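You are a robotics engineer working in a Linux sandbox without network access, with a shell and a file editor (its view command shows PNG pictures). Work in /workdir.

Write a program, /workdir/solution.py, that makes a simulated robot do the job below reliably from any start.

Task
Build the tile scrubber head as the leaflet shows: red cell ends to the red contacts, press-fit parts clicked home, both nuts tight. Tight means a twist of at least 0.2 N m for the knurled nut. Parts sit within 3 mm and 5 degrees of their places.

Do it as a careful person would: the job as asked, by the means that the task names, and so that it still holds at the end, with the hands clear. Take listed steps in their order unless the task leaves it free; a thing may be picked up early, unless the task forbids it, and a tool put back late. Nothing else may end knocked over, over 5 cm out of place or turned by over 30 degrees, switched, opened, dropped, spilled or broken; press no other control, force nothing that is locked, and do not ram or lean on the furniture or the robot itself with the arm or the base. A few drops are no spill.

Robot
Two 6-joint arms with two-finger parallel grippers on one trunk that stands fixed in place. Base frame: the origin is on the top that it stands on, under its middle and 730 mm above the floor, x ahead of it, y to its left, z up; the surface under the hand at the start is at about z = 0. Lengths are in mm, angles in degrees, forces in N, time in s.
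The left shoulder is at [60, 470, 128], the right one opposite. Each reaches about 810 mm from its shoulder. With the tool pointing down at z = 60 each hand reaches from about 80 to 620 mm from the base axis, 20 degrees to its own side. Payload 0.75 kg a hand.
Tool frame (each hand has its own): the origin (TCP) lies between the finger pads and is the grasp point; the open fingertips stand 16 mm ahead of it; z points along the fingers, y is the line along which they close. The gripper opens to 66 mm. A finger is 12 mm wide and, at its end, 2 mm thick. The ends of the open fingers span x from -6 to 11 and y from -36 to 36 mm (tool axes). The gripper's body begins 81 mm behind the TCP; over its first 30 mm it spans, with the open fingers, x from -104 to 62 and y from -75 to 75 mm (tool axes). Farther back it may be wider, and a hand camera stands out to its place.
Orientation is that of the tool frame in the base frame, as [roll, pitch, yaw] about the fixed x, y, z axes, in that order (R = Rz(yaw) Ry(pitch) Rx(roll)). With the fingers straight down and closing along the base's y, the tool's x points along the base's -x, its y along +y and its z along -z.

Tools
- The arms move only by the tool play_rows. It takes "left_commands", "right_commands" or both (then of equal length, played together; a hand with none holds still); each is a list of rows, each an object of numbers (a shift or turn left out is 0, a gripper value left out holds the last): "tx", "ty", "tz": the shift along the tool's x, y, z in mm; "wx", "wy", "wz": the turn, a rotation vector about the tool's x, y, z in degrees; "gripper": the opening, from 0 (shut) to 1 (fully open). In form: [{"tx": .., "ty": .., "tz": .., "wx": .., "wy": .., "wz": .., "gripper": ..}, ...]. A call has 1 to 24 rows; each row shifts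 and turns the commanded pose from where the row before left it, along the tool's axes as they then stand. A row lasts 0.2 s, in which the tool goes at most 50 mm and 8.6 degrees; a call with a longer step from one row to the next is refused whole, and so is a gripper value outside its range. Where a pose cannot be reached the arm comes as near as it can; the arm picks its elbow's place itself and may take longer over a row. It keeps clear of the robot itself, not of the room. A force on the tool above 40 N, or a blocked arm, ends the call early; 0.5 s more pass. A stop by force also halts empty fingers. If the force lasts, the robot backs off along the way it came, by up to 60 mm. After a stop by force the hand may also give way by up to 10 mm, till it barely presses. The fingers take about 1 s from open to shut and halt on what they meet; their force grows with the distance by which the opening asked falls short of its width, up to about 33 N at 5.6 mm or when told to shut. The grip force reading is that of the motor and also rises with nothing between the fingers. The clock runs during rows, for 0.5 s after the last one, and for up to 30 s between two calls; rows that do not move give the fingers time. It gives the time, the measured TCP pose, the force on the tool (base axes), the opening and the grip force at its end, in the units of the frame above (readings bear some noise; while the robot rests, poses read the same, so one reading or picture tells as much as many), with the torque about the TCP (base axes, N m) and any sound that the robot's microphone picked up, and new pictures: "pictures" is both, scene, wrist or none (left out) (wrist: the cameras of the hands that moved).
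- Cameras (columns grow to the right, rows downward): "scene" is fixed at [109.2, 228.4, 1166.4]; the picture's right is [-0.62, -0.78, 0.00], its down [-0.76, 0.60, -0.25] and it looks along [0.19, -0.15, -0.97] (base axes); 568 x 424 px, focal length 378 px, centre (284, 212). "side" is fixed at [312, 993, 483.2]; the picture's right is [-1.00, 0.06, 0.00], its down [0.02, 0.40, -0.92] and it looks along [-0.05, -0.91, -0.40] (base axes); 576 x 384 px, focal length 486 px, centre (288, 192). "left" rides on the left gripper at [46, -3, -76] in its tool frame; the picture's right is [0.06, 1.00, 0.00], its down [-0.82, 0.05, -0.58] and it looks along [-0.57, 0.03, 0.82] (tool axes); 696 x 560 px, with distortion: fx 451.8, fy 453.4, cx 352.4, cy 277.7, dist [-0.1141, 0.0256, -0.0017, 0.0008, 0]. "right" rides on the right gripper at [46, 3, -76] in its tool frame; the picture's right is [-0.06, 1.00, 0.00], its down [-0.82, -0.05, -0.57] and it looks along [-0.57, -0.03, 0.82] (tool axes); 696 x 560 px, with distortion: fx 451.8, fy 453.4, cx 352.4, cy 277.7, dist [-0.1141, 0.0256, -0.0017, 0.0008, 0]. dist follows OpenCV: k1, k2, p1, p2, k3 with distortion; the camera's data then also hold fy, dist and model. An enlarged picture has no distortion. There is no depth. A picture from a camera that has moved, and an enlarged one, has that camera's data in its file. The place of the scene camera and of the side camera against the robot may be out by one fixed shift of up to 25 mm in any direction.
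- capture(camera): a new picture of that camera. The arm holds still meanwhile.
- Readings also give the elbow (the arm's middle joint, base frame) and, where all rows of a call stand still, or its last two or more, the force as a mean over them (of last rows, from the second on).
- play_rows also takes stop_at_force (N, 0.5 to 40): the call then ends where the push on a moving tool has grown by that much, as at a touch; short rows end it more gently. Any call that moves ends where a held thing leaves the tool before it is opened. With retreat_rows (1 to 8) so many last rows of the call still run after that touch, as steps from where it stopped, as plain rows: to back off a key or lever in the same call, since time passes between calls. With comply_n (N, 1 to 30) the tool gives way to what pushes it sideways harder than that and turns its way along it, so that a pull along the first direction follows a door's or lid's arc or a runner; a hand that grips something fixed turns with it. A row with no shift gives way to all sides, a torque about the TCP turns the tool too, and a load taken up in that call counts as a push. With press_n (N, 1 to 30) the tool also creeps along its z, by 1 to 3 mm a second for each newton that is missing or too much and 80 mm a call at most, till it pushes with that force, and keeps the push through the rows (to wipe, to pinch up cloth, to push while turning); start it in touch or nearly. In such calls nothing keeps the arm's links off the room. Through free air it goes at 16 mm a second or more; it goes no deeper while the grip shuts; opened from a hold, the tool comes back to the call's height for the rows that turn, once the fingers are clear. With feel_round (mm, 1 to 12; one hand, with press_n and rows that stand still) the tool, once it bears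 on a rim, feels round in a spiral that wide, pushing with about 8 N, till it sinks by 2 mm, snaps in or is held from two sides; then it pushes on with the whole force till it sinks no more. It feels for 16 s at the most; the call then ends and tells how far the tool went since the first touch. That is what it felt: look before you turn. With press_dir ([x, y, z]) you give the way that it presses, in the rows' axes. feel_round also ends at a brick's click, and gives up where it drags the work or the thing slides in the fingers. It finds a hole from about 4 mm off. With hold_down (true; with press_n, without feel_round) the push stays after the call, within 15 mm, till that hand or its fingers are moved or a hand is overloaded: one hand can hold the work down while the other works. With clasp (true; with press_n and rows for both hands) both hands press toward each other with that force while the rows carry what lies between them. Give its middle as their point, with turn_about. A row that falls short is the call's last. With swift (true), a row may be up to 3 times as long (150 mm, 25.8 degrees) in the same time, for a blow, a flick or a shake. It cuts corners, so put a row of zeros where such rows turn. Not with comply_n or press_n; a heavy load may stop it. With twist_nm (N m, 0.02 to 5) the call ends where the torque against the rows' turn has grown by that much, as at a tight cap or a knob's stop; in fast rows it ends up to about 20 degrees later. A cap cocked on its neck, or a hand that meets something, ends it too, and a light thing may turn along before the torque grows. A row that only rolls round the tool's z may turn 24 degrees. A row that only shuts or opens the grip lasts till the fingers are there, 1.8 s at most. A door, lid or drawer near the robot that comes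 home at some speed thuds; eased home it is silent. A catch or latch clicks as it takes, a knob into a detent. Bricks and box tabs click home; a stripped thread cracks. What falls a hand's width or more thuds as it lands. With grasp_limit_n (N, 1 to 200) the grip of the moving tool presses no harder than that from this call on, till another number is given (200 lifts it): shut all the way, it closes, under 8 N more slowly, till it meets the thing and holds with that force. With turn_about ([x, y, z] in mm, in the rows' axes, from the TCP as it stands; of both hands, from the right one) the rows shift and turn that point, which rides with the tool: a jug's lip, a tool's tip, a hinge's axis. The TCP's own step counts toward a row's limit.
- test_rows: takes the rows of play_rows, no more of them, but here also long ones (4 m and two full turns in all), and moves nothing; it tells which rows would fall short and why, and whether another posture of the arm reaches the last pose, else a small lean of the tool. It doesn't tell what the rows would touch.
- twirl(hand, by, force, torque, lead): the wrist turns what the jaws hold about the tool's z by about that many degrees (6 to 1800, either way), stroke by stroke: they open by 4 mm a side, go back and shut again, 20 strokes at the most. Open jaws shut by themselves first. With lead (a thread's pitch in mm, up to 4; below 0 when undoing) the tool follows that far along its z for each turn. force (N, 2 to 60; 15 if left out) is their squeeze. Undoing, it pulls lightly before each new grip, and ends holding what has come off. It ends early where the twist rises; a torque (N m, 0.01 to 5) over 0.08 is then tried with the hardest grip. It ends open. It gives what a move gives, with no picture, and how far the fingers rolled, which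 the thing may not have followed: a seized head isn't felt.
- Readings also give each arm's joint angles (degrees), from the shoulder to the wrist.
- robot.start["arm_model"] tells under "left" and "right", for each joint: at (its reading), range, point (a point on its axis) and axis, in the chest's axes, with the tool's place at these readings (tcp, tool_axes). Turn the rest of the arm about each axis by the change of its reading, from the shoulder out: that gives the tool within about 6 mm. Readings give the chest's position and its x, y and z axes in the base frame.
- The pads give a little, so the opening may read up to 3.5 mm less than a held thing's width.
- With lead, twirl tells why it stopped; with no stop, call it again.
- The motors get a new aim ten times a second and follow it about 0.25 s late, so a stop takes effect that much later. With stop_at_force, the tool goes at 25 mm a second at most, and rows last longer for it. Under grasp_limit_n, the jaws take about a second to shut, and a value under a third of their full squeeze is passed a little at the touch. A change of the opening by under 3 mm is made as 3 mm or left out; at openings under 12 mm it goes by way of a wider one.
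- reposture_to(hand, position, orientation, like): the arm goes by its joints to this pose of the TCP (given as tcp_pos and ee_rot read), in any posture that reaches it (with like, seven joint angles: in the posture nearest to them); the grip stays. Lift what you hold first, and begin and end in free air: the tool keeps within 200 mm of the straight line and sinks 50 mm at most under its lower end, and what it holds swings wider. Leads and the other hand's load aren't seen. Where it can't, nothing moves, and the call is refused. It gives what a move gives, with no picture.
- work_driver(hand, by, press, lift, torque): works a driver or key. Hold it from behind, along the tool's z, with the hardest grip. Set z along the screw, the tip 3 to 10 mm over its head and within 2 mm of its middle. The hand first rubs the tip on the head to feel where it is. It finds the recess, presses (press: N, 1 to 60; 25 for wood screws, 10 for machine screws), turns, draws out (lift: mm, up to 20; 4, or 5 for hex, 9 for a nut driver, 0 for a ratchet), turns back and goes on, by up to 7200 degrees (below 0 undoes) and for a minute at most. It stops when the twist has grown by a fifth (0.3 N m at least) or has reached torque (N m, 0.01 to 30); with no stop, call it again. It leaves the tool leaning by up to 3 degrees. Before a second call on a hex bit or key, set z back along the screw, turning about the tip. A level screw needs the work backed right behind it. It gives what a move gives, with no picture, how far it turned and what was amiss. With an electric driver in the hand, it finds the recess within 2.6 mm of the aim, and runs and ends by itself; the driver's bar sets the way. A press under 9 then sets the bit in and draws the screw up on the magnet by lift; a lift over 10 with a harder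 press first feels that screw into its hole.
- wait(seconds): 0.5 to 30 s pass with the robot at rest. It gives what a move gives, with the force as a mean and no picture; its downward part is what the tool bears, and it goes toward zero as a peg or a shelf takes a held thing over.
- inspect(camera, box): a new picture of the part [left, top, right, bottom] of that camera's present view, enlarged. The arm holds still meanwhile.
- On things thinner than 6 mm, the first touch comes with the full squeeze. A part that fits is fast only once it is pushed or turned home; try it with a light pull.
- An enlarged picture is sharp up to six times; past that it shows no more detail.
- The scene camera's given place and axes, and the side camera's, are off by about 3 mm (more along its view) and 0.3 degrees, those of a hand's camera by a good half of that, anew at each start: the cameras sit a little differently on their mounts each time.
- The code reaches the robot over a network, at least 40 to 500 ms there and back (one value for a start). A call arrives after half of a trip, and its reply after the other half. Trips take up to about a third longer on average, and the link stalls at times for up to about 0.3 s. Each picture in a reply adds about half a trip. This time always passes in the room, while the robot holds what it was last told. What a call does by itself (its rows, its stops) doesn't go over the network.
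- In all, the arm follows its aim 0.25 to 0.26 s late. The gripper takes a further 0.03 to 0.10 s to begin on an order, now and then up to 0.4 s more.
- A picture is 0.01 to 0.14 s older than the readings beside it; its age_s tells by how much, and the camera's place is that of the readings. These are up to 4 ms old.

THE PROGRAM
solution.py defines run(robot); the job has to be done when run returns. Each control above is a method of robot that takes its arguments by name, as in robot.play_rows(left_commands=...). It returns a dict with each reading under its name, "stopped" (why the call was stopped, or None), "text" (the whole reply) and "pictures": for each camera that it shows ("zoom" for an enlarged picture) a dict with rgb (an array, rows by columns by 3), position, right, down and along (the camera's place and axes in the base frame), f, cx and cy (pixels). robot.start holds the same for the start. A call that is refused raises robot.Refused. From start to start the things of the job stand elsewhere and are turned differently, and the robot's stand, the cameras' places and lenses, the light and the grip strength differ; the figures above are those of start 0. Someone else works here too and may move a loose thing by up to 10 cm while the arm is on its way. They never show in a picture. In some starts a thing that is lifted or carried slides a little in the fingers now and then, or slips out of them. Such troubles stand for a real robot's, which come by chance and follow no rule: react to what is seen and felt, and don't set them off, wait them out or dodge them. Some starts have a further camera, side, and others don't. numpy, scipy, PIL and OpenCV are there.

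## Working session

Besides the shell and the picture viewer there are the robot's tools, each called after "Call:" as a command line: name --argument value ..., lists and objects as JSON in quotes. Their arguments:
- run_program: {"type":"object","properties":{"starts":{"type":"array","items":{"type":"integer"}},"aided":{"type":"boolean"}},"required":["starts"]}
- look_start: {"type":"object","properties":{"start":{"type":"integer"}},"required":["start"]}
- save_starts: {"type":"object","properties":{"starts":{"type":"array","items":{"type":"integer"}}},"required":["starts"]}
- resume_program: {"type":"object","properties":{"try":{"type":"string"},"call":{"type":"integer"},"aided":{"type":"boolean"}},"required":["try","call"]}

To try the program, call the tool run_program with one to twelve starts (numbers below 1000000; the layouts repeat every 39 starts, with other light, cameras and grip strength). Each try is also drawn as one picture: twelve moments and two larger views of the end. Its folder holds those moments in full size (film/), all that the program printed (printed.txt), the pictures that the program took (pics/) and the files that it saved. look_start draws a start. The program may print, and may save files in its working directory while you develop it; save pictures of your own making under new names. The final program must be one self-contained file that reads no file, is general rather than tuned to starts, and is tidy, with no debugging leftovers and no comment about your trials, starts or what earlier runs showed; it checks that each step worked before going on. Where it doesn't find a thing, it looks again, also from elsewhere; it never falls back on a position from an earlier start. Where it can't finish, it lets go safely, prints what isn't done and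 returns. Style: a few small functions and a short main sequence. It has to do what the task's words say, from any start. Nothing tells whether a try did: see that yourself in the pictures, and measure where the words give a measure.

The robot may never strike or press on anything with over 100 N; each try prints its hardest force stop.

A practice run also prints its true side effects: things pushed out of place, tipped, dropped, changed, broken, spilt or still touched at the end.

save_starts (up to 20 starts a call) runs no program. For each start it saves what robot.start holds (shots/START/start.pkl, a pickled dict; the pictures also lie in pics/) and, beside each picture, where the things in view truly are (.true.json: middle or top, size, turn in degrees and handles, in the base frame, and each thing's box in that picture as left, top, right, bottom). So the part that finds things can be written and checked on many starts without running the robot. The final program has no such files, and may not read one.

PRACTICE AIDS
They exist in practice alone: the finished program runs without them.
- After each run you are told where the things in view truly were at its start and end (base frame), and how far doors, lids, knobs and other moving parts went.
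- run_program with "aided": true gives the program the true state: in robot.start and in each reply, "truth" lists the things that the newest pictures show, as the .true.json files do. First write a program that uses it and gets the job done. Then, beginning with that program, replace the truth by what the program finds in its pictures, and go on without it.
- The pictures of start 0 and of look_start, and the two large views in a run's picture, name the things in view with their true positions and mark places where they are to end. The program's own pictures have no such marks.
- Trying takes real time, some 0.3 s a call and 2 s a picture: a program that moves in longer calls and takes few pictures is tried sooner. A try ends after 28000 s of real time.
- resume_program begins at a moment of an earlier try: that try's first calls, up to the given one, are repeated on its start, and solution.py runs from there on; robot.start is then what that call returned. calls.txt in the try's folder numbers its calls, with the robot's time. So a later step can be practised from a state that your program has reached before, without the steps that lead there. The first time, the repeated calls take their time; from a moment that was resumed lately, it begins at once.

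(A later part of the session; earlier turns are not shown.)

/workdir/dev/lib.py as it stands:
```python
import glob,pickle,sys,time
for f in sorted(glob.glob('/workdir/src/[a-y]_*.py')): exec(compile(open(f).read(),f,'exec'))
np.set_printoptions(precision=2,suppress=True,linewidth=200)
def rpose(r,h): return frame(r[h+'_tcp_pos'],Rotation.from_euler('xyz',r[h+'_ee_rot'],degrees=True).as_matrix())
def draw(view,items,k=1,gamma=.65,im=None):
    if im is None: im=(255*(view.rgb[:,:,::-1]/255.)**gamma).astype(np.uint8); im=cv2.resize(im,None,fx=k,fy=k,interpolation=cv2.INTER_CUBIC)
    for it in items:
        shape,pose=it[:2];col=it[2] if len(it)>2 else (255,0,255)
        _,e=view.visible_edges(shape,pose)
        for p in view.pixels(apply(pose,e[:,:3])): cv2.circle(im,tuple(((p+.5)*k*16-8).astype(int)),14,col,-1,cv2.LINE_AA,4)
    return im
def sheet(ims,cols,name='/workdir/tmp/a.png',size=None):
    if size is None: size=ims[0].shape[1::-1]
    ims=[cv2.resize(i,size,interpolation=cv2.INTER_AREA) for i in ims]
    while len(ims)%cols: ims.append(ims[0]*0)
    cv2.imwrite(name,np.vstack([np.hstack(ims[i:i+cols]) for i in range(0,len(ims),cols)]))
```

Call:
run_program --starts '[76,78,80,40,42,44,45,46,47,48,49,50]'

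```text
start 76: the program ran to its end; ended at 1437 s after 582 calls; force stops 5, the hardest at 40 N; side effects: none; picture: runs/020_start76/film.png
truly, at the start (base frame, mm): sole plate middle [282.0, 372.0, 29.0], turned -15.0 degrees; idler gear middle [455.0, 340.0, 25.0], turned -90.0 degrees; drive gear middle [458.0, 180.0, 42.0], turned -90.0 degrees; driving disc middle [325.0, -210.0, 25.0], turned -90.0 degrees; brush ring middle [475.0, -210.0, 32.0], turned -90.0 degrees; idler gear middle [521.0, 471.0, 16.0], turned -53.0 degrees; drive gear middle [458.0, 263.0, 42.0], turned -90.0 degrees; driving disc middle [325.0, -355.0, 25.0], turned -90.0 degrees; brush ring middle [468.0, -443.0, 32.0], turned -38.0 degrees; motor middle [543.0, 384.0, 31.0], turned 137.0 degrees; pinion middle [488.0, 391.0, 25.0], turned 109.0 degrees; control module middle [537.0, -15.0, 30.0], turned 172.0 degrees; fuse middle [530.0, 37.0, 24.0], turned -147.0 degrees; battery cell middle [272.0, 65.0, 30.0], turned -90.0 degrees; knurled nut middle [279.0, 180.0, 24.0], turned 81.0 degrees; brush lock middle [532.0, 185.0, 25.0], turned -90.0 degrees
truly, at the end (base frame, mm): sole plate middle [396.0, 7.0, 86.0], turned -90.0 degrees; idler gear middle [395.0, 24.0, 67.0], turned 43.0 degrees; drive gear middle [395.0, 66.0, 84.0], turned -135.0 degrees; driving disc middle [395.0, 66.0, 91.0], turned 164.0 degrees; brush ring middle [394.0, 65.0, 102.0], turned 48.0 degrees; idler gear middle [395.0, -12.0, 67.0], turned 118.0 degrees; drive gear middle [395.0, -54.0, 84.0], turned 29.0 degrees; driving disc middle [395.0, -53.0, 91.0], turned -120.0 degrees; brush ring middle [395.0, -54.0, 102.0], turned 38.0 degrees; motor middle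 [422.0, 24.0, 46.0], turned 155.0 degrees; pinion middle [422.0, 24.0, 66.0], turned 158.0 degrees; control module middle [439.0, -49.0, 57.0], turned 90.0 degrees; fuse middle [439.0, 84.0, 57.0], turned 90.0 degrees; battery cell middle [352.0, 61.0, 56.0], turned -90.0 degrees; knurled nut middle [451.0, 6.0, 87.0], turned -137.0 degrees; brush lock middle [395.0, 66.0, 107.0], turned 179.0 degrees
Setback: the nut is not seen to sit on the plate
Setback: the part did not stay in its seat
All parts are fitted and both nuts are tight.

start 78: the program ran to its end; ended at 1264 s after 587 calls; force stops 1, the hardest at 40 N; side effects: none; picture: runs/020_start78/film.png
truly, at the start (base frame, mm): sole plate middle [266.0, 377.0, 29.0], turned 83.0 degrees; idler gear middle [455.0, 340.0, 25.0], turned -90.0 degrees; drive gear middle [458.0, 180.0, 42.0], turned -90.0 degrees; driving disc middle [325.0, -210.0, 25.0], turned -90.0 degrees; brush ring middle [475.0, -210.0, 32.0], turned -90.0 degrees; idler gear middle [533.0, 254.0, 25.0], turned 176.0 degrees; drive gear middle [458.0, 263.0, 42.0], turned -90.0 degrees; driving disc middle [231.0, -373.0, 24.0], turned -7.0 degrees; brush ring middle [513.0, -366.0, 32.0], turned 145.0 degrees; motor middle [531.0, 352.0, 31.0], turned -170.0 degrees; pinion middle [507.0, 436.0, 25.0], turned -136.0 degrees; control module middle [536.0, 1.0, 30.0], turned 92.0 degrees; fuse middle [506.0, 177.0, 24.0], turned -62.0 degrees; battery cell middle [272.0, 65.0, 30.0], turned -90.0 degrees; knurled nut middle [393.0, 439.0, 24.0], turned 100.0 degrees; brush lock middle [376.0, 193.0, 25.0], turned -137.0 degrees
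truly, at the end (base frame, mm): sole plate middle [397.0, 5.0, 86.0], turned -90.0 degrees; idler gear middle [395.0, -12.0, 67.0], turned -123.0 degrees; drive gear middle [396.0, 64.0, 84.0], turned -153.0 degrees; driving disc middle [396.0, 64.0, 91.0], turned 169.0 degrees; brush ring middle [475.0, -210.0, 32.0], turned -90.0 degrees; idler gear middle [395.0, 24.0, 67.0], turned 163.0 degrees; drive gear middle [396.0, -54.0, 84.0], turned 43.0 degrees; driving disc middle [229.0, -373.0, 24.0], turned -7.0 degrees; brush ring middle [513.0, -366.0, 32.0], turned 145.0 degrees; motor middle [423.0, 24.0, 46.0], turned -109.0 degrees; pinion middle [423.0, 24.0, 66.0], turned 41.0 degrees; control module middle [439.0, -50.0, 57.0], turned 90.0 degrees; fuse middle [440.0, 84.0, 57.0], turned 90.0 degrees; knurled nut middle [452.0, 6.0, 87.0], turned 73.0 degrees; brush lock middle [376.0, 193.0, 25.0], turned -137.0 degrees; battery cell middle [352.0, -49.0, 56.0], turned -90.0 degrees
Setback: the part has moved
Setback: stopped in row 20 (right hand): the arm was blocked (upper arm on something outside); the commanded pose is now the measured one
Setback: stopped in row 9 (right hand): the arm was blocked (upper arm on something outside); the commanded pose is now the measured one
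Setback: stopped in row 12 (right hand): the arm was blocked (upper arm on something outside); the commanded pose is now the measured one
Setback: stopped in row 12 (right hand): the arm was blocked (upper arm on something outside); the commanded pose is now the measured one
Setback: stopped in row 5 (right hand): the arm was blocked (upper arm on something outside); the commanded pose is now the measured one
Setback: stopped in row 14 (right hand): the arm was blocked; the commanded pose is now the measured one
Setback: stopped in row 11 (right hand): the arm was blocked (upper arm on something outside); the commanded pose is now the measured one
Setback: stopped in row 14 (right hand): the arm was blocked; the commanded pose is now the measured one
Setback: stopped in row 11 (right hand): the arm was blocked (upper arm on something outside); the commanded pose is now the measured one
Setback: stopped in row 15 (right hand): the arm was blocked; the commanded pose is now the measured one
Setback: stopped in row 10 (right hand): the arm was blocked (upper arm on something outside); the commanded pose is now the measured one
Setback: stopped in row 14 (right hand): the arm was blocked (upper arm on something outside); the commanded pose is now the measured one
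Setback: stopped in row 10 (right hand): the arm was blocked (upper arm on something outside); the commanded pose is now the measured one
Setback: stopped in row 15 (right hand): the arm was blocked (upper arm on something outside); the commanded pose is now the measured one
Setback: stopped in row 10 (right hand): the arm was blocked (upper arm on something outside); the commanded pose is now the measured one
Not done: driving disc, brush ring, brush ring, brush lock, brush lock

start 80: the program ran to its end; ended at 1432 s after 510 calls; force stops 2, the hardest at 40 N; side effects: none; picture: runs/020_start80/film.png
truly, at the start (base frame, mm): sole plate middle [335.0, 310.0, 29.0], turned -90.0 degrees; idler gear middle [222.0, 292.0, 17.0], turned 156.0 degrees; drive gear middle [458.0, 180.0, 42.0], turned -90.0 degrees; driving disc middle [325.0, -210.0, 25.0], turned -90.0 degrees; brush ring middle [475.0, -210.0, 32.0], turned -90.0 degrees; idler gear middle [456.0, 463.0, 19.0], turned -105.0 degrees; drive gear middle [468.0, 276.0, 42.0], turned 83.0 degrees; driving disc middle [325.0, -355.0, 25.0], turned -90.0 degrees; brush ring middle [486.0, -438.0, 32.0], turned -35.0 degrees; motor middle [514.0, 498.0, 14.0], turned 120.0 degrees; pinion middle [496.0, 387.0, 25.0], turned 20.0 degrees; control module middle [540.0, 19.0, 30.0], turned -8.0 degrees; fuse middle [321.0, 162.0, 24.0], turned -49.0 degrees; battery cell middle [272.0, 65.0, 30.0], turned -90.0 degrees; knurled nut middle [220.0, 49.0, 12.0], turned 89.0 degrees; brush lock middle [532.0, 185.0, 25.0], turned -90.0 degrees
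truly, at the end (base frame, mm): sole plate middle [395.0, 6.0, 86.0], turned 90.0 degrees; drive gear middle [394.0, 65.0, 84.0], turned 57.0 degrees; driving disc middle [394.0, 65.0, 91.0], turned 165.0 degrees; brush ring middle [394.0, 65.0, 102.0], turned 47.0 degrees; idler gear middle [394.0, -13.0, 67.0], turned 88.0 degrees; drive gear middle [394.0, -54.0, 84.0], turned -71.0 degrees; driving disc middle [394.0, -54.0, 91.0], turned 46.0 degrees; brush ring middle [393.0, -53.0, 102.0], turned 40.0 degrees; motor middle [421.0, 23.0, 46.0], turned -162.0 degrees; pinion middle [421.0, 23.0, 66.0], turned 178.0 degrees; control module middle [438.0, -50.0, 58.0], turned -90.0 degrees; fuse middle [438.0, 83.0, 57.0], turned 90.0 degrees; battery cell middle [351.0, 60.0, 56.0], turned -90.0 degrees; knurled nut middle [338.0, 5.0, 87.0], turned 63.0 degrees; brush lock middle [394.0, 65.0, 107.0], turned 149.0 degrees; battery cell middle [351.0, -50.0, 56.0], turned -90.0 degrees
All parts are fitted and both nuts are tight.

start 40: the program ran to its end; ended at 1378 s after 552 calls; force stops 9, the hardest at 48 N; side effects: none; picture: runs/020_start40/film.png
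truly, at the start (base frame, mm): sole plate middle [266.0, 326.0, 29.0], turned 60.0 degrees; idler gear middle [455.0, 269.0, 25.0], turned -91.0 degrees; drive gear middle [458.0, 130.0, 42.0], turned -90.0 degrees; driving disc middle [352.0, -261.0, 25.0], turned -179.0 degrees; brush ring middle [475.0, -260.0, 32.0], turned -90.0 degrees; idler gear middle [430.0, 388.0, 25.0], turned 51.0 degrees; drive gear middle [458.0, 213.0, 42.0], turned -90.0 degrees; driving disc middle [242.0, -448.0, 25.0], turned 111.0 degrees; brush ring middle [499.0, -502.0, 30.0], turned 129.0 degrees; motor middle [525.0, 290.0, 40.0], turned -90.0 degrees; pinion middle [514.0, 380.0, 25.0], turned 48.0 degrees; control module middle [525.0, -115.0, 30.0], turned -90.0 degrees; fuse middle [531.0, -27.0, 24.0], turned -163.0 degrees; battery cell middle [272.0, 15.0, 30.0], turned -90.0 degrees; knurled nut middle [182.0, 96.0, 7.0], turned -171.0 degrees; brush lock middle [532.0, 135.0, 25.0], turned -90.0 degrees
truly, at the end (base frame, mm): sole plate middle [394.0, -44.0, 86.0], turned -90.0 degrees; idler gear middle [395.0, -27.0, 67.0], turned -124.0 degrees; drive gear middle [395.0, 15.0, 84.0], turned -112.0 degrees; brush ring middle [394.0, 16.0, 102.0], turned -14.0 degrees; idler gear middle [394.0, -63.0, 67.0], turned 149.0 degrees; drive gear middle [394.0, -104.0, 84.0], turned 13.0 degrees; driving disc middle [394.0, -104.0, 91.0], turned 157.0 degrees; brush ring middle [394.0, -105.0, 102.0], turned 80.0 degrees; motor middle [422.0, -27.0, 46.0], turned 119.0 degrees; pinion middle [422.0, -27.0, 66.0], turned 5.0 degrees; control module middle [438.0, -100.0, 57.0], turned 90.0 degrees; fuse middle [439.0, 33.0, 57.0], turned 90.0 degrees; battery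 cell middle [352.0, 10.0, 56.0], turned -91.0 degrees; knurled nut middle [339.0, -44.0, 87.0], turned 159.0 degrees; brush lock middle [395.0, 15.0, 107.0], turned -104.0 degrees; knurled nut middle [451.0, -45.0, 87.0], turned -155.0 degrees
Setback: the part does not click home
All parts are fitted and both nuts are tight.

start 42: the program ran to its end; ended at 2152 s after 714 calls; force stops 1, the hardest at 40 N; side effects: none; picture: runs/020_start42/film.png
truly, at the start (base frame, mm): sole plate middle [247.0, 332.0, 29.0], turned -100.0 degrees; idler gear middle [455.0, 340.0, 25.0], turned -90.0 degrees; drive gear middle [458.0, 180.0, 42.0], turned -90.0 degrees; driving disc middle [325.0, -210.0, 25.0], turned -90.0 degrees; brush ring middle [475.0, -210.0, 32.0], turned -90.0 degrees; idler gear middle [450.0, 447.0, 25.0], turned -136.0 degrees; drive gear middle [458.0, 263.0, 42.0], turned -90.0 degrees; driving disc middle [348.0, -357.0, 25.0], turned 0.0 degrees; brush ring middle [507.0, -349.0, 32.0], turned -113.0 degrees; motor middle [544.0, 339.0, 31.0], turned 155.0 degrees; pinion middle [547.0, 378.0, 25.0], turned 5.0 degrees; control module middle [525.0, -65.0, 30.0], turned -90.0 degrees; fuse middle [529.0, -18.0, 24.0], turned -144.0 degrees; battery cell middle [272.0, 65.0, 30.0], turned -90.0 degrees; knurled nut middle [289.0, 156.0, 24.0], turned 56.0 degrees; brush lock middle [532.0, 185.0, 25.0], turned -90.0 degrees
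truly, at the end (base frame, mm): sole plate middle [247.0, 332.0, 29.0], turned -100.0 degrees; idler gear middle [455.0, 340.0, 25.0], turned -90.0 degrees; drive gear middle [458.0, 180.0, 42.0], turned -90.0 degrees; driving disc middle [325.0, -210.0, 25.0], turned -90.0 degrees; brush ring middle [475.0, -210.0, 32.0], turned -90.0 degrees; idler gear middle [450.0, 447.0, 25.0], turned -136.0 degrees; drive gear middle [458.0, 263.0, 42.0], turned -90.0 degrees; driving disc middle [348.0, -357.0, 25.0], turned 0.0 degrees; brush ring middle [507.0, -349.0, 32.0], turned -113.0 degrees; motor middle [624.0, 288.0, 14.0], turned -113.0 degrees; pinion middle [547.0, 378.0, 25.0], turned 5.0 degrees; control module middle [438.0, -50.0, 57.0], turned -90.0 degrees; fuse middle [439.0, 83.0, 57.0], turned 90.0 degrees; battery cell middle [272.0, 65.0, 30.0], turned -90.0 degrees; knurled nut middle [289.0, 156.0, 24.0], turned 56.0 degrees; brush lock middle [532.0, 185.0, 25.0], turned -90.0 degrees
Setback: the part slipped out of the fingers
Setback: the part is not where it was seen
Setback: the part is not where it was seen
Setback: the part is nowhere to be seen
Setback: the part is nowhere to be seen
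Setback: the part is nowhere to be seen
Setback: the part is not where it was seen
Setback: the part is not where it was seen
Setback: the part is nowhere to be seen
Setback: the part is nowhere to be seen
Setback: the part is nowhere to be seen
Setback: the part is not where it was seen
Setback: the part is nowhere to be seen
Setback: the part is nowhere to be seen
Setback: the part is nowhere to be seen
Not done: motor, cell, cell, idler gear, idler gear, pinion, drive gear, drive gear, sole plate, knurled nut, knurled nut, driving disc, driving disc, brush ring, brush ring, brush lock, brush lock

start 44: the program ran to its end; ended at 1185 s after 506 calls; force stops 2, the hardest at 40 N; side effects: none; picture: runs/020_start44/film.png
truly, at the start (base frame, mm): sole plate middle [313.0, 320.0, 29.0], turned 94.0 degrees; idler gear middle [455.0, 340.0, 25.0], turned -90.0 degrees; drive gear middle [458.0, 180.0, 42.0], turned -90.0 degrees; driving disc middle [325.0, -210.0, 25.0], turned -90.0 degrees; brush ring middle [475.0, -210.0, 32.0], turned -90.0 degrees; idler gear middle [468.0, 440.0, 25.0], turned -153.0 degrees; drive gear middle [458.0, 263.0, 42.0], turned -90.0 degrees; driving disc middle [307.0, -396.0, 25.0], turned -139.0 degrees; brush ring middle [506.0, -353.0, 32.0], turned -3.0 degrees; motor middle [558.0, 349.0, 31.0], turned 107.0 degrees; pinion middle [534.0, 406.0, 25.0], turned -36.0 degrees; control module middle [525.0, -65.0, 30.0], turned -90.0 degrees; fuse middle [538.0, -23.0, 24.0], turned 137.0 degrees; battery cell middle [272.0, 65.0, 30.0], turned -90.0 degrees; knurled nut middle [265.0, 142.0, 24.0], turned -90.0 degrees; brush lock middle [532.0, 185.0, 25.0], turned -90.0 degrees
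truly, at the end (base frame, mm): sole plate middle [395.0, 6.0, 86.0], turned -89.0 degrees; idler gear middle [394.0, 24.0, 67.0], turned 88.0 degrees; drive gear middle [394.0, 66.0, 84.0], turned 13.0 degrees; driving disc middle [394.0, 65.0, 91.0], turned 165.0 degrees; brush ring middle [394.0, 65.0, 102.0], turned 93.0 degrees; idler gear middle [394.0, -12.0, 67.0], turned 147.0 degrees; drive gear middle [395.0, -54.0, 84.0], turned 34.0 degrees; driving disc middle [395.0, -53.0, 91.0], turned -170.0 degrees; brush ring middle [394.0, -54.0, 102.0], turned 53.0 degrees; motor middle [421.0, 24.0, 46.0], turned 153.0 degrees; pinion middle [421.0, 24.0, 66.0], turned -159.0 degrees; control module middle [438.0, -49.0, 57.0], turned -90.0 degrees; fuse middle [438.0, 84.0, 57.0], turned 90.0 degrees; battery cell middle [351.0, 61.0, 57.0], turned -90.0 degrees; knurled nut middle [450.0, 6.0, 87.0], turned 151.0 degrees; brush lock middle [394.0, 66.0, 107.0], turned -120.0 degrees
All parts are fitted and both nuts are tight.

start 45: the program ran to its end; ended at 944 s after 368 calls; force stops 8, the hardest at 48 N; side effects: none; picture: runs/020_start45/film.png
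truly, at the start (base frame, mm): sole plate middle [245.0, 327.0, 29.0], turned 89.0 degrees; idler gear middle [532.0, 465.0, 18.0], turned -113.0 degrees; drive gear middle [458.0, 180.0, 42.0], turned -90.0 degrees; driving disc middle [325.0, -210.0, 25.0], turned -90.0 degrees; brush ring middle [475.0, -210.0, 32.0], turned -90.0 degrees; idler gear middle [474.0, 414.0, 25.0], turned 25.0 degrees; drive gear middle [473.0, 338.0, 42.0], turned -78.0 degrees; driving disc middle [240.0, -391.0, 25.0], turned 47.0 degrees; brush ring middle [528.0, -365.0, 32.0], turned 62.0 degrees; motor middle [388.0, 574.0, 14.0], turned 104.0 degrees; pinion middle [453.0, 271.0, 25.0], turned 139.0 degrees; control module middle [525.0, -65.0, 30.0], turned -90.0 degrees; fuse middle [538.0, -1.0, 24.0], turned 85.0 degrees; battery cell middle [272.0, 65.0, 30.0], turned -90.0 degrees; knurled nut middle [287.0, 161.0, 24.0], turned 99.0 degrees; brush lock middle [532.0, 185.0, 25.0], turned -90.0 degrees
truly, at the end (base frame, mm): sole plate middle [245.0, 327.0, 29.0], turned 89.0 degrees; idler gear middle [532.0, 465.0, 18.0], turned -112.0 degrees; drive gear middle [458.0, 180.0, 42.0], turned -90.0 degrees; driving disc middle [325.0, -210.0, 25.0], turned -90.0 degrees; brush ring middle [475.0, -210.0, 32.0], turned -90.0 degrees; idler gear middle [474.0, 414.0, 25.0], turned 25.0 degrees; drive gear middle [473.0, 338.0, 42.0], turned -78.0 degrees; driving disc middle [240.0, -391.0, 25.0], turned 47.0 degrees; brush ring middle [528.0, -365.0, 32.0], turned 62.0 degrees; motor middle [388.0, 574.0, 14.0], turned 104.0 degrees; pinion middle [453.0, 271.0, 25.0], turned 139.0 degrees; control module middle [525.0, -65.0, 30.0], turned -90.0 degrees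; fuse middle [449.0, 106.0, 54.0], turned 72.0 degrees; battery cell middle [272.0, 65.0, 30.0], turned -90.0 degrees; knurled nut middle [287.0, 161.0, 24.0], turned 99.0 degrees; brush lock middle [532.0, 185.0, 25.0], turned -90.0 degrees
Setback: the part does not click home
Setback: the part is not where it was seen
Setback: no hand can take the part where it lies
Setback: no hand can take the part where it lies
Setback: no hand can take the part where it lies
Setback: no hand can take the part where it lies
Setback: no hand can take the part where it lies
Setback: no hand can take the part where it lies
Setback: no hand can take the part where it lies
Setback: no hand can take the part where it lies
Setback: no hand can take the part where it lies
Setback: no hand can take the part where it lies
Setback: no hand can take the part where it lies
Setback: no hand can take the part where it lies
Setback: no hand can take the part where it lies
Not done: fuse, control module, motor, cell, cell, idler gear, idler gear, pinion, drive gear, drive gear, sole plate, knurled nut, knurled nut, driving disc, driving disc, brush ring, brush ring, brush lock, brush lock

start 46: the program ran to its end; ended at 1387 s after 550 calls; force stops 2, the hardest at 40 N; side effects: none; picture: runs/020_start46/film.png
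truly, at the start (base frame, mm): sole plate middle [253.0, 317.0, 29.0], turned -164.0 degrees; idler gear middle [315.0, 138.0, 25.0], turned 15.0 degrees; drive gear middle [455.0, 145.0, 42.0], turned 72.0 degrees; driving disc middle [325.0, -260.0, 25.0], turned -90.0 degrees; brush ring middle [475.0, -260.0, 32.0], turned -90.0 degrees; idler gear middle [455.0, 358.0, 25.0], turned -90.0 degrees; drive gear middle [542.0, 425.0, 34.0], turned -171.0 degrees; driving disc middle [261.0, -440.0, 25.0], turned -22.0 degrees; brush ring middle [530.0, -413.0, 32.0], turned 77.0 degrees; motor middle [499.0, 281.0, 31.0], turned -126.0 degrees; pinion middle [413.0, 376.0, 25.0], turned -13.0 degrees; control module middle [535.0, -96.0, 30.0], turned -173.0 degrees; fuse middle [525.0, 25.0, 30.0], turned -90.0 degrees; battery cell middle [272.0, 15.0, 30.0], turned -90.0 degrees; knurled nut middle [222.0, 136.0, 13.0], turned -90.0 degrees; brush lock middle [532.0, 135.0, 25.0], turned -90.0 degrees
truly, at the end (base frame, mm): sole plate middle [394.0, -46.0, 86.0], turned 90.0 degrees; idler gear middle [394.0, -27.0, 67.0], turned 13.0 degrees; drive gear middle [394.0, 15.0, 84.0], turned -168.0 degrees; driving disc middle [394.0, 15.0, 91.0], turned 61.0 degrees; brush ring middle [393.0, 15.0, 102.0], turned 32.0 degrees; idler gear middle [394.0, -64.0, 67.0], turned 26.0 degrees; drive gear middle [394.0, -105.0, 84.0], turned 39.0 degrees; driving disc middle [393.0, -105.0, 91.0], turned 8.0 degrees; brush ring middle [393.0, -105.0, 102.0], turned 106.0 degrees; motor middle [421.0, -27.0, 46.0], turned -56.0 degrees; pinion middle [421.0, -27.0, 66.0], turned -66.0 degrees; control module middle [438.0, -101.0, 57.0], turned 90.0 degrees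; fuse middle [438.0, 33.0, 57.0], turned -90.0 degrees; battery cell middle [351.0, 10.0, 56.0], turned -90.0 degrees; knurled nut middle [450.0, -45.0, 87.0], turned -21.0 degrees; brush lock middle [394.0, 15.0, 107.0], turned -103.0 degrees
Setback: the part has skidded off its seat
Setback: the part has swung in the fingers
All parts are fitted and both nuts are tight.

start 47: the program ran to its end; ended at 1372 s after 593 calls; force stops 2, the hardest at 40 N; side effects: none; picture: runs/020_start47/film.png
truly, at the start (base frame, mm): sole plate middle [269.0, 325.0, 29.0], turned 54.0 degrees; idler gear middle [481.0, 333.0, 25.0], turned 37.0 degrees; drive gear middle [458.0, 180.0, 42.0], turned -90.0 degrees; driving disc middle [325.0, -210.0, 25.0], turned -90.0 degrees; brush ring middle [475.0, -210.0, 32.0], turned -90.0 degrees; idler gear middle [514.0, 443.0, 25.0], turned 161.0 degrees; drive gear middle [458.0, 263.0, 42.0], turned -90.0 degrees; driving disc middle [226.0, -377.0, 23.0], turned -74.0 degrees; brush ring middle [429.0, -455.0, 29.0], turned -84.0 degrees; motor middle [543.0, 355.0, 31.0], turned -152.0 degrees; pinion middle [453.0, 402.0, 25.0], turned -33.0 degrees; control module middle [540.0, -88.0, 30.0], turned -49.0 degrees; fuse middle [525.0, 75.0, 30.0], turned -90.0 degrees; battery cell middle [272.0, 65.0, 30.0], turned -90.0 degrees; knurled nut middle [255.0, 144.0, 24.0], turned -104.0 degrees; brush lock middle [532.0, 185.0, 25.0], turned -90.0 degrees
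truly, at the end (base frame, mm): sole plate middle [397.0, 7.0, 86.0], turned -90.0 degrees; idler gear middle [396.0, 24.0, 67.0], turned -152.0 degrees; drive gear middle [397.0, 66.0, 84.0], turned -20.0 degrees; driving disc middle [397.0, 66.0, 91.0], turned 45.0 degrees; brush ring middle [397.0, 66.0, 102.0], turned 64.0 degrees; idler gear middle [396.0, -12.0, 67.0], turned -75.0 degrees; drive gear middle [396.0, -54.0, 84.0], turned 45.0 degrees; driving disc middle [396.0, -54.0, 91.0], turned 107.0 degrees; brush ring middle [395.0, -54.0, 102.0], turned 20.0 degrees; motor middle [422.0, 24.0, 46.0], turned -175.0 degrees; pinion middle [422.0, 24.0, 66.0], turned 171.0 degrees; control module middle [439.0, -49.0, 58.0], turned -90.0 degrees; fuse middle [439.0, 84.0, 57.0], turned -91.0 degrees; battery cell middle [352.0, 61.0, 56.0], turned -90.0 degrees; knurled nut middle [451.0, 6.0, 87.0], turned 68.0 degrees; brush lock middle [397.0, 66.0, 108.0], turned -104.0 degrees
Setback: stopped in row 2 (left hand): the force on the tool passed its limit at 40 N (the readings are from after the stop); the commanded pose is now the measured one
Setback: the part slipped out of the fingers
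All parts are fitted and both nuts are tight.

start 48: the program ran to its end; ended at 1308 s after 544 calls; force stops 13, the hardest at 41 N; side effects: none; picture: runs/020_start48/film.png
truly, at the start (base frame, mm): sole plate middle [323.0, 346.0, 29.0], turned -99.0 degrees; idler gear middle [455.0, 340.0, 25.0], turned -90.0 degrees; drive gear middle [458.0, 180.0, 42.0], turned -90.0 degrees; driving disc middle [325.0, -210.0, 25.0], turned -90.0 degrees; brush ring middle [475.0, -210.0, 32.0], turned -90.0 degrees; idler gear middle [470.0, 435.0, 25.0], turned 156.0 degrees; drive gear middle [458.0, 263.0, 42.0], turned -90.0 degrees; driving disc middle [264.0, -376.0, 25.0], turned -16.0 degrees; brush ring middle [481.0, -443.0, 32.0], turned 61.0 degrees; motor middle [543.0, 364.0, 31.0], turned -7.0 degrees; pinion middle [474.0, 387.0, 25.0], turned -16.0 degrees; control module middle [538.0, 15.0, 30.0], turned -39.0 degrees; fuse middle [525.0, 75.0, 30.0], turned -90.0 degrees; battery cell middle [272.0, 65.0, 30.0], turned -90.0 degrees; knurled nut middle [265.0, 142.0, 24.0], turned -90.0 degrees; brush lock middle [532.0, 185.0, 25.0], turned -90.0 degrees
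truly, at the end (base frame, mm): sole plate middle [395.0, 6.0, 86.0], turned 90.0 degrees; idler gear middle [395.0, 24.0, 67.0], turned 113.0 degrees; drive gear middle [395.0, 66.0, 84.0], turned 14.0 degrees; driving disc middle [394.0, 65.0, 91.0], turned 150.0 degrees; brush ring middle [394.0, 65.0, 102.0], turned 48.0 degrees; idler gear middle [395.0, -12.0, 67.0], turned 90.0 degrees; drive gear middle [394.0, -53.0, 84.0], turned 43.0 degrees; driving disc middle [394.0, -53.0, 91.0], turned 119.0 degrees; brush ring middle [394.0, -53.0, 102.0], turned 151.0 degrees; motor middle [422.0, 24.0, 46.0], turned -111.0 degrees; pinion middle [422.0, 24.0, 66.0], turned -160.0 degrees; control module middle [438.0, -50.0, 58.0], turned -90.0 degrees; fuse middle [439.0, 84.0, 57.0], turned -90.0 degrees; battery cell middle [352.0, 61.0, 56.0], turned -90.0 degrees; knurled nut middle [339.0, 6.0, 87.0], turned -29.0 degrees; brush lock middle [395.0, 66.0, 107.0], turned -136.0 degrees
Setback: the part does not click home
Setback: the part has swung in the fingers
All parts are fitted and both nuts are tight.

start 49: the program ran to its end; ended at 2084 s after 680 calls; force stops 1, the hardest at 40 N; side effects: none; picture: runs/020_start49/film.png
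truly, at the start (base frame, mm): sole plate middle [272.0, 312.0, 29.0], turned 59.0 degrees; idler gear middle [455.0, 290.0, 25.0], turned -90.0 degrees; drive gear middle [458.0, 130.0, 42.0], turned -90.0 degrees; driving disc middle [325.0, -260.0, 25.0], turned -90.0 degrees; brush ring middle [475.0, -260.0, 32.0], turned -90.0 degrees; idler gear middle [455.0, 358.0, 25.0], turned -90.0 degrees; drive gear middle [458.0, 213.0, 42.0], turned -90.0 degrees; driving disc middle [311.0, -442.0, 25.0], turned -31.0 degrees; brush ring middle [556.0, -440.0, 32.0], turned -171.0 degrees; motor middle [505.0, 320.0, 31.0], turned 141.0 degrees; pinion middle [495.0, 374.0, 25.0], turned 176.0 degrees; control module middle [537.0, -78.0, 30.0], turned -2.0 degrees; fuse middle [356.0, 112.0, 24.0], turned -112.0 degrees; battery cell middle [272.0, 15.0, 30.0], turned -90.0 degrees; knurled nut middle [245.0, 139.0, 24.0], turned -39.0 degrees; brush lock middle [532.0, 135.0, 25.0], turned -90.0 degrees
truly, at the end (base frame, mm): sole plate middle [272.0, 312.0, 29.0], turned 59.0 degrees; idler gear middle [455.0, 290.0, 25.0], turned -90.0 degrees; drive gear middle [458.0, 130.0, 42.0], turned -90.0 degrees; driving disc middle [325.0, -260.0, 25.0], turned -90.0 degrees; brush ring middle [475.0, -260.0, 32.0], turned -90.0 degrees; idler gear middle [455.0, 358.0, 25.0], turned -90.0 degrees; drive gear middle [458.0, 213.0, 42.0], turned -90.0 degrees; driving disc middle [311.0, -442.0, 25.0], turned -31.0 degrees; brush ring middle [556.0, -440.0, 32.0], turned -171.0 degrees; motor middle [74.0, 112.0, 14.0], turned 129.0 degrees; pinion middle [495.0, 374.0, 25.0], turned 176.0 degrees; control module middle [438.0, -100.0, 57.0], turned -90.0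 degrees; fuse middle [439.0, 33.0, 57.0], turned 90.0 degrees; battery cell middle [272.0, 15.0, 30.0], turned -90.0 degrees; knurled nut middle [245.0, 139.0, 24.0], turned -39.0 degrees; brush lock middle [532.0, 135.0, 25.0], turned -90.0 degrees
Setback: the part slipped out of the fingers
Setback: the part is not where it was seen
Setback: the part is not where it was seen
Setback: the part is not where it was seen
Setback: the part is not where it was seen
Setback: the part is not where it was seen
Setback: the part is not where it was seen
Setback: the part is not where it was seen
Setback: the part is not where it was seen
Setback: no hand can look at the place
Setback: no hand can look at the place
Setback: the part is not where it was seen
Setback: the part is nowhere to be seen
Setback: the part is not where it was seen
Setback: the part is not where it was seen
Not done: motor, cell, cell, idler gear, idler gear, pinion, drive gear, drive gear, sole plate, knurled nut, knurled nut, driving disc, driving disc, brush ring, brush ring, brush lock, brush lock

start 50: the program ran to its end; ended at 1353 s after 571 calls; force stops 1, the hardest at 40 N; side effects: none; picture: runs/020_start50/film.png
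truly, at the start (base frame, mm): sole plate middle [278.0, 387.0, 29.0], turned 104.0 degrees; idler gear middle [498.0, 339.0, 25.0], turned 23.0 degrees; drive gear middle [374.0, 184.0, 42.0], turned 129.0 degrees; driving disc middle [325.0, -210.0, 25.0], turned -90.0 degrees; brush ring middle [475.0, -210.0, 32.0], turned -90.0 degrees; idler gear middle [433.0, 442.0, 25.0], turned -135.0 degrees; drive gear middle [458.0, 263.0, 42.0], turned -90.0 degrees; driving disc middle [340.0, -350.0, 25.0], turned -117.0 degrees; brush ring middle [502.0, -406.0, 32.0], turned -91.0 degrees; motor middle [493.0, 395.0, 31.0], turned -115.0 degrees; pinion middle [517.0, 446.0, 25.0], turned -24.0 degrees; control module middle [525.0, -65.0, 30.0], turned -90.0 degrees; fuse middle [525.0, 75.0, 30.0], turned -90.0 degrees; battery cell middle [272.0, 65.0, 30.0], turned -90.0 degrees; knurled nut middle [267.0, 174.0, 24.0], turned -106.0 degrees; brush lock middle [496.0, 172.0, 25.0], turned 94.0 degrees
truly, at the end (base frame, mm): sole plate middle [397.0, 5.0, 86.0], turned -90.0 degrees; idler gear middle [396.0, 23.0, 67.0], turned 105.0 degrees; drive gear middle [396.0, 65.0, 84.0], turned 101.0 degrees; driving disc middle [396.0, 64.0, 91.0], turned 165.0 degrees; brush ring middle [395.0, 63.0, 102.0], turned -151.0 degrees; idler gear middle [396.0, -13.0, 67.0], turned -65.0 degrees; drive gear middle [397.0, -55.0, 84.0], turned 14.0 degrees; driving disc middle [396.0, -54.0, 91.0], turned 82.0 degrees; brush ring middle [396.0, -54.0, 102.0], turned 49.0 degrees; motor middle [423.0, 23.0, 46.0], turned 118.0 degrees; pinion middle [423.0, 23.0, 66.0], turned 110.0 degrees; fuse middle [440.0, 83.0, 57.0], turned -90.0 degrees; battery cell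 middle [353.0, 60.0, 56.0], turned -90.0 degrees; knurled nut middle [340.0, 5.0, 87.0], turned -180.0 degrees; brush lock middle [396.0, 65.0, 107.0], turned 76.0 degrees; battery cell middle [353.0, -50.0, 56.0], turned -90.0 degrees
Setback: the part slipped out of the fingers
Setback: the part does not go down its seat
All parts are fitted and both nuts are tight.
```

```bash
cd /workdir; cat dev/ev.py | head -60; cat dev/hooks.py | head -90
```

```text
exec(open('/workdir/dev/lib.py').read())
import json
KINDS={k.name:k for g in KIN for k in g}
class Run:
    def __init__(s,name):
        s.dir='/workdir/runs/%s_start%s'%tuple(name.split(':'));L=pickle.load(open(s.dir+'/log.pkl','rb'));s.__dict__.update(L)
    def pic(s,call,cam):
        p=dict(s.calls[call-1][2]['pictures'][cam]);k=sum(cam in c[2]['pictures'] for c in s.calls[:call-1])
        f=sorted((int(f.split('/')[-1].split('_')[0]),f) for f in glob.glob('%s/pics/*_%s.png'%(s.dir,cam)) if '/000_' not in f)[k][1];p['rgb']=cv2.imread(f)[:,:,::-1].copy();return p
    def view(s,e):
        scr=[(sh,e['tool']@frame((0,k*e['width']/2,0)),1.2) for sh,k in zip(FINGERS,(-1,1))]
        v=View(s.pic(e['call'],e['hand']),e['tool']@s.mounts[e['hand']] if e['tag']!='sight' else e['pose'],scr,e['board']);return v
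    def assembly(s,e): return Group([(HOUSING,np.eye(4))]+[(KINDS[n].rough,p) for n,p in e['fitted']])
    def true_origin(s):
        c=[t for t in s.truth if t['name']=='battery cell'][0]['centre'];return np.array([round((c[0]+123-45)/50)*50+45,round((c[1]-60-5)/50)*50+5,17.])
    def true(s,e,name,near):
        T=[t for t in s.calls[e['call']-1][2].get('truth',[]) if t['name']==name]
        if not T: return None
        t=dict(min(T,key=lambda t:norm(np.array(t['centre'])-s.true_origin()-near)));t['at']=np.array(t['centre'])-s.true_origin();return t
def crop(v,im,point,half,k):
    x,y=(v.pixels(point)*k).astype(int);h=int(half*k);im=np.pad(im,((2000,2000),(2000,2000),(0,0)));x,y=np.clip([x,y],-1000,2400)+2000
    return im[y-h:y+h,x-h:x+h].copy()
def show(specs,cols=4,size=400,tags=('sight','hold','seated'),full=False):
    ims=[]
    for spec in specs:
        name,calls=spec.rsplit(':',1);R=Run(name)
        for c in map(int,calls.split(',')):
            E=[e for e in R.events if e['call']==c and e['tag'] in tags] or [e for e in R.events if e['call']==c]
            if not E: continue
            e=E[-1];v=R.view(e);items=[(KINDS[n].shape,p) for n,p in e['items']]
            im=draw(v,items+([(R.assembly(e),np.eye(4),(0,255,0))] if e['tag']!='sight' and full else []),k=2)
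            if items and not full:
                K=KINDS[e['items'][0][0]];m=apply(items[0][1],K.middle);im=crop(v,im,m,min(280,1.7*K.radius*v.scale_at(m)),2)
            im=cv2.resize(im,(size,size if not full else size*560//696),interpolation=cv2.INTER_AREA);cv2.putText(im,'%s:%d %s'%(name,c,e['tag']),(4,14),0,.5,(255,255,255));ims.append(im)
    sheet(ims,cols)
if __name__=='__main__':
    a=[x for x in sys.argv[1:] if x!='full'];show(a,*((3,620) if 'full' in sys.argv else (5,360)),full='full' in sys.argv)

# ======== development hooks
import pickle,time,traceback
np.set_printoptions(precision=1,suppress=True,linewidth=200)
WALL=[];CALLS=[];EVENTS=[];LINES=[];NOW=[0.0];BENCH=[None];SCENES=[]
def say(*a): LINES.append('%4d %6.1f '%(len(CALLS),NOW[0])+' '.join(str(x) for x in a))
class Rec:
    def __init__(s,r): s.r=r;s.start=r.start;s.Refused=r.Refused
    def __getattr__(s,name):
        def call(**k):
            try: r=getattr(s.r,name)(**k)
            except s.Refused as e: say('REFUSED',name,str(e)[:300]);raise
            NOW[0]=r.get('time',NOW[0]);WALL.append(time.time())
            rec={a:b for a,b in r.items() if a!='pictures'};rec['pictures']={c:{a:b for a,b in p.items() if a!='rgb'} for c,p in (r.get('pictures') or {}).items()}
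            CALLS.append((name,k,rec))
            if r.get('stopped'): say('STOPPED',r['stopped'][:90])
            if 'out of reach' in r['text']: say('REACH')
            if r.get('heard'): say('HEARD',r['heard'])
            return r
        return call
def wrap(owner,name,after=None,before=None):
    f=owner[name] if isinstance(owner,dict) else getattr(owner,name)
    def g(*a,**k):
        c=before(*a,**k) if before else None
        try: r=f(*a,**k)
        except Exception as e:
            if not getattr(e,'said',0):
                say('SETBACK in',name,str(e)[:90]);e.said=1
                if not isinstance(e,Setback): say('ERROR',traceback.format_exc()[-900:])
            raise
        if after: after(r,c,*a,**k)
        return r
    if isinstance(owner,dict): owner[name]=g
    else: setattr(owner,name,g)
G=globals();LASTFIT=[None];LASTVIEW=[None]
def ev(tag,arm,view,items,**k):
    EVENTS.append(dict(tag=tag,call=view.call,hand=arm.hand,pose=view.pose.copy(),tool=arm.tool(),width=arm.width,board=view.board,items=[(n,p.copy()) for n,p in items],
      fitted=[(p.kind.name,p.pose.copy()) for p in BENCH[0].fitted],errors=arm.errors.copy(),spread=arm.spread.copy(),joints=arm.joints,origin=arm.origin,**k))
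def _hv(v,c,b,a): v.call=len(CALLS);LASTVIEW[0]=v
wrap(Bench,'hand_view',_hv)
def _sv(v,c,b,points):
    cv2.imwrite('scene_%d.png'%len(CALLS),v.rgb[:,:,::-1]);SCENES.append(dict(call=len(CALLS),f=v.focal[0],cx=v.centre[0]+.5,cy=v.centre[1]+.5,pose=v.pose.copy(),board=v.board))
wrap(Bench,'scene_view',_sv)
wrap(Arm,'learn',lambda r,c,a,fit,*x:LASTFIT.__setitem__(0,fit))
def _reg(r,c,b,a,v,w=None): say('  register',r,'s%.2f e%.0f'%(LASTFIT[0].score,LASTFIT[0].evidence) if r else '',gap(c,a.tool()));ev('register',a,v,[],ok=r,prior=c,load=a.load and (a.load.kind.name,a.tool()@a.hold))
wrap(Bench,'register',_reg,lambda b,a,v,w=None:a.tool())
FITS=[];REFS=[]
for n in ('track','recognise'): wrap(G,n,lambda r,c,*a,**k:FITS.append(r))
wrap(G,'polish',lambda r,c,*a,**k:REFS.append(r))
REF=[];wrap(G,'refine',lambda r,c,*a,**k:(REF.append(r),REF.__delitem__(slice(0,-4))))
def _watch(r,c,b,a):
    f=max(REF[-3:],key=lambda f:f.evidence);say('  watch s%.2f e%.0f'%(f.score,f.evidence),gap(c,a.tool()@a.hold));SCENES[-1].update(prior=c,fit=f.pose,tool=a.tool())
wrap(Bench,'watch',_watch,lambda b,a:a.tool()@a.hold)
def _sight(r,c,b,a,p,thorough):
    f=max(FITS,key=lambda f:f.merit+(f.score>SEEN));say('  sight',p.kind.name,r,'T' if thorough else '','m%.2f s%.2f'%(f.merit,f.score),'tilt %.0f'%tilt_of(p.pose),p.middle,'moved',p.middle-apply(c[0],p.kind.middle),'turned %.0f'%(tilt_of(p.pose)-tilt_of(c[0])),'arm',gap(c[1],a.tool()))
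    ev('sight',a,LASTVIEW[0],[(p.kind.name,p.pose)],ok=r,prior=c[0],thorough=thorough,loose=[(q.kind.name,q.pose.copy()) for q in b.loose if q is not p])
wrap(Bench,'sight',_sight,lambda b,a,p,thorough:(p.pose.copy(),a.tool(),FITS.clear()))
def _hold(f,c,a,v,*x):
    P=a.tool()@a.hold;say('  hold s%.2f e%.0f'%(f.score,f.evidence),'slid',gap(c,a.hold),'at',P[:3,3],'ax',P[:2,2]*57.3,'F',np.array(a.reply.get(a.hand+'_contact_force')),'w%.1f'%a.width)
    ev('hold',a,v,[(a.load.kind.name,P)],prior=a.tool()@c,score=f.score)
wrap(G,'check_hold',_hold,lambda a,*x:a.hold.copy())
wrap(G,'check_way_round',lambda r,c,a,v:len(a.load.kind.rests)>1 and say('  flipped e%.0f'%REFS[-1].evidence,'FLIP' if c[:3,2]@a.hold[:3,2]<0 else ''),lambda a,v:a.hold.copy())
wrap(G,'approach',lambda r,c,b,p,route:say(' grip',r[0].hand,'w%.0f tooltilt %.0f'%(r[2],180-tilt_of(r[1])),'q',r[0].solve(r[1]).round()))
wrap(Route,'place',lambda r,c,route,a:say(' place','SEAT' if r[1] else 'STAGE tilt %.0f'%tilt_of(r[0]),'tooltilt %.0f'%(180-tilt_of(r[0]@inv(a.hold))),'q',a.solve(r[0]@inv(a.hold)).round()))
wrap(Arm,'stroke',lambda r,c,a,goal,point=(0,0,TIP),*x,**k:say('  stroke from',c,'to',apply(a.tool()-goal,point),gap(goal,a.tool())[3:]),lambda a,goal,point=(0,0,TIP),*x,**k:apply(a.tool()-goal,point))
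wrap(Arm,'dip',lambda r,c,a,depth,push,*x,**k:say('  dip %.1f push %d'%(depth,push),'went',a.tool()[:3,3]-c,'F',np.array(a.reply.get(a.hand+'_contact_force'))),lambda a,*x,**k:a.tool()[:3,3])
wrap(Arm,'let_go',lambda r,c,a,o,rise:say('  let go',o and round(o),'w%.1f'%a.width))
wrap(Arm,'roll',lambda r,c,a,angle,*x,**k:say('  roll %.0f'%angle,'J6 %.1f'%a.joints[5],'tip',apply(a.tool(),(0,0,TIP)),'w%.1f'%a.width,'M %.2f'%a.twist,'F',a.reply.get(a.hand+'_contact_force'),a.reply.get(a.hand+'_finger_force')))
wrap(G,'wiggle',lambda r,c,*x:say('  wiggle'))
wrap(G,'line_up',lambda r,c,*x:say(' lined up h %.1f'%r))
wrap(G,'measure',lambda r,c,*x:say('  off',r))
wrap(Arm,'set_fingers',lambda r,c,a,o:say('  fingers %.0f -> %.1f'%(o,a.width),'tip',apply(a.tool(),(PAD,0,TIP))))
def _seen(p,c,b,a,seat,*x):
    f=max(REFS,key=lambda f:f.evidence);say('  SEEN' if p else '  UNSEEN','s%.2f e%.0f'%(f.score,f.evidence),gap(seat.pose,matched(seat.kind,f.pose,seat.pose)));ev('seated',a,LASTVIEW[0],[(seat.kind.name,f.pose)],seat=seat.pose)
wrap(G,'seen_at',_seen,lambda *a:REFS.clear())
wrap(G,'fit_part',None,lambda b,seat:say('PART',b.seats.index(seat),seat.kind.name,'cpu %.0f'%time.process_time()))
def _survey(r,c,b):
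    say('survey origin',b.origin,'missing',[k.name for g in KIN for k in b.missing(g)],'inside',[p.kind.name for p in b.loose if p.in_housing],'scene moved',c is not None and gap(np.eye(4),c@inv(b.scene_pose)))
    SCENES[-1].update(pose=b.scene_pose,loose=[(p.kind.name,p.pose.copy()) for p in b.loose],fitted=[(p.kind.name,p.pose.copy()) for p in b.fitted])
wrap(Bench,'survey',_survey,lambda b:b.scene_pose)
wrap(Bench,'overlook',lambda r,c,b,p,d:say('overlook',p,d,r.hand))
for n in ('pick','set_down','put_back','recover','enter','slide_home','tamp','insert','bring','screw_down','tighten','sight_nut','lift','withdraw'): wrap(G,n)
wrap(G,'tamp',None,lambda b,s:say(' TAMP'));wrap(G,'housing_moved',lambda r,c,*a:say('  housing moved',r))
wrap(Bench,'calibrate');wrap(Bench,'find')
def _init(r,c,b,robot): BENCH[0]=b
wrap(Bench,'__init__',_init)
_persist=persist;START=[None]
def dump():
    open('trace.txt','w').write('\n'.join(LINES)+'\n')
def persist(bench,step,*d,**k):
```

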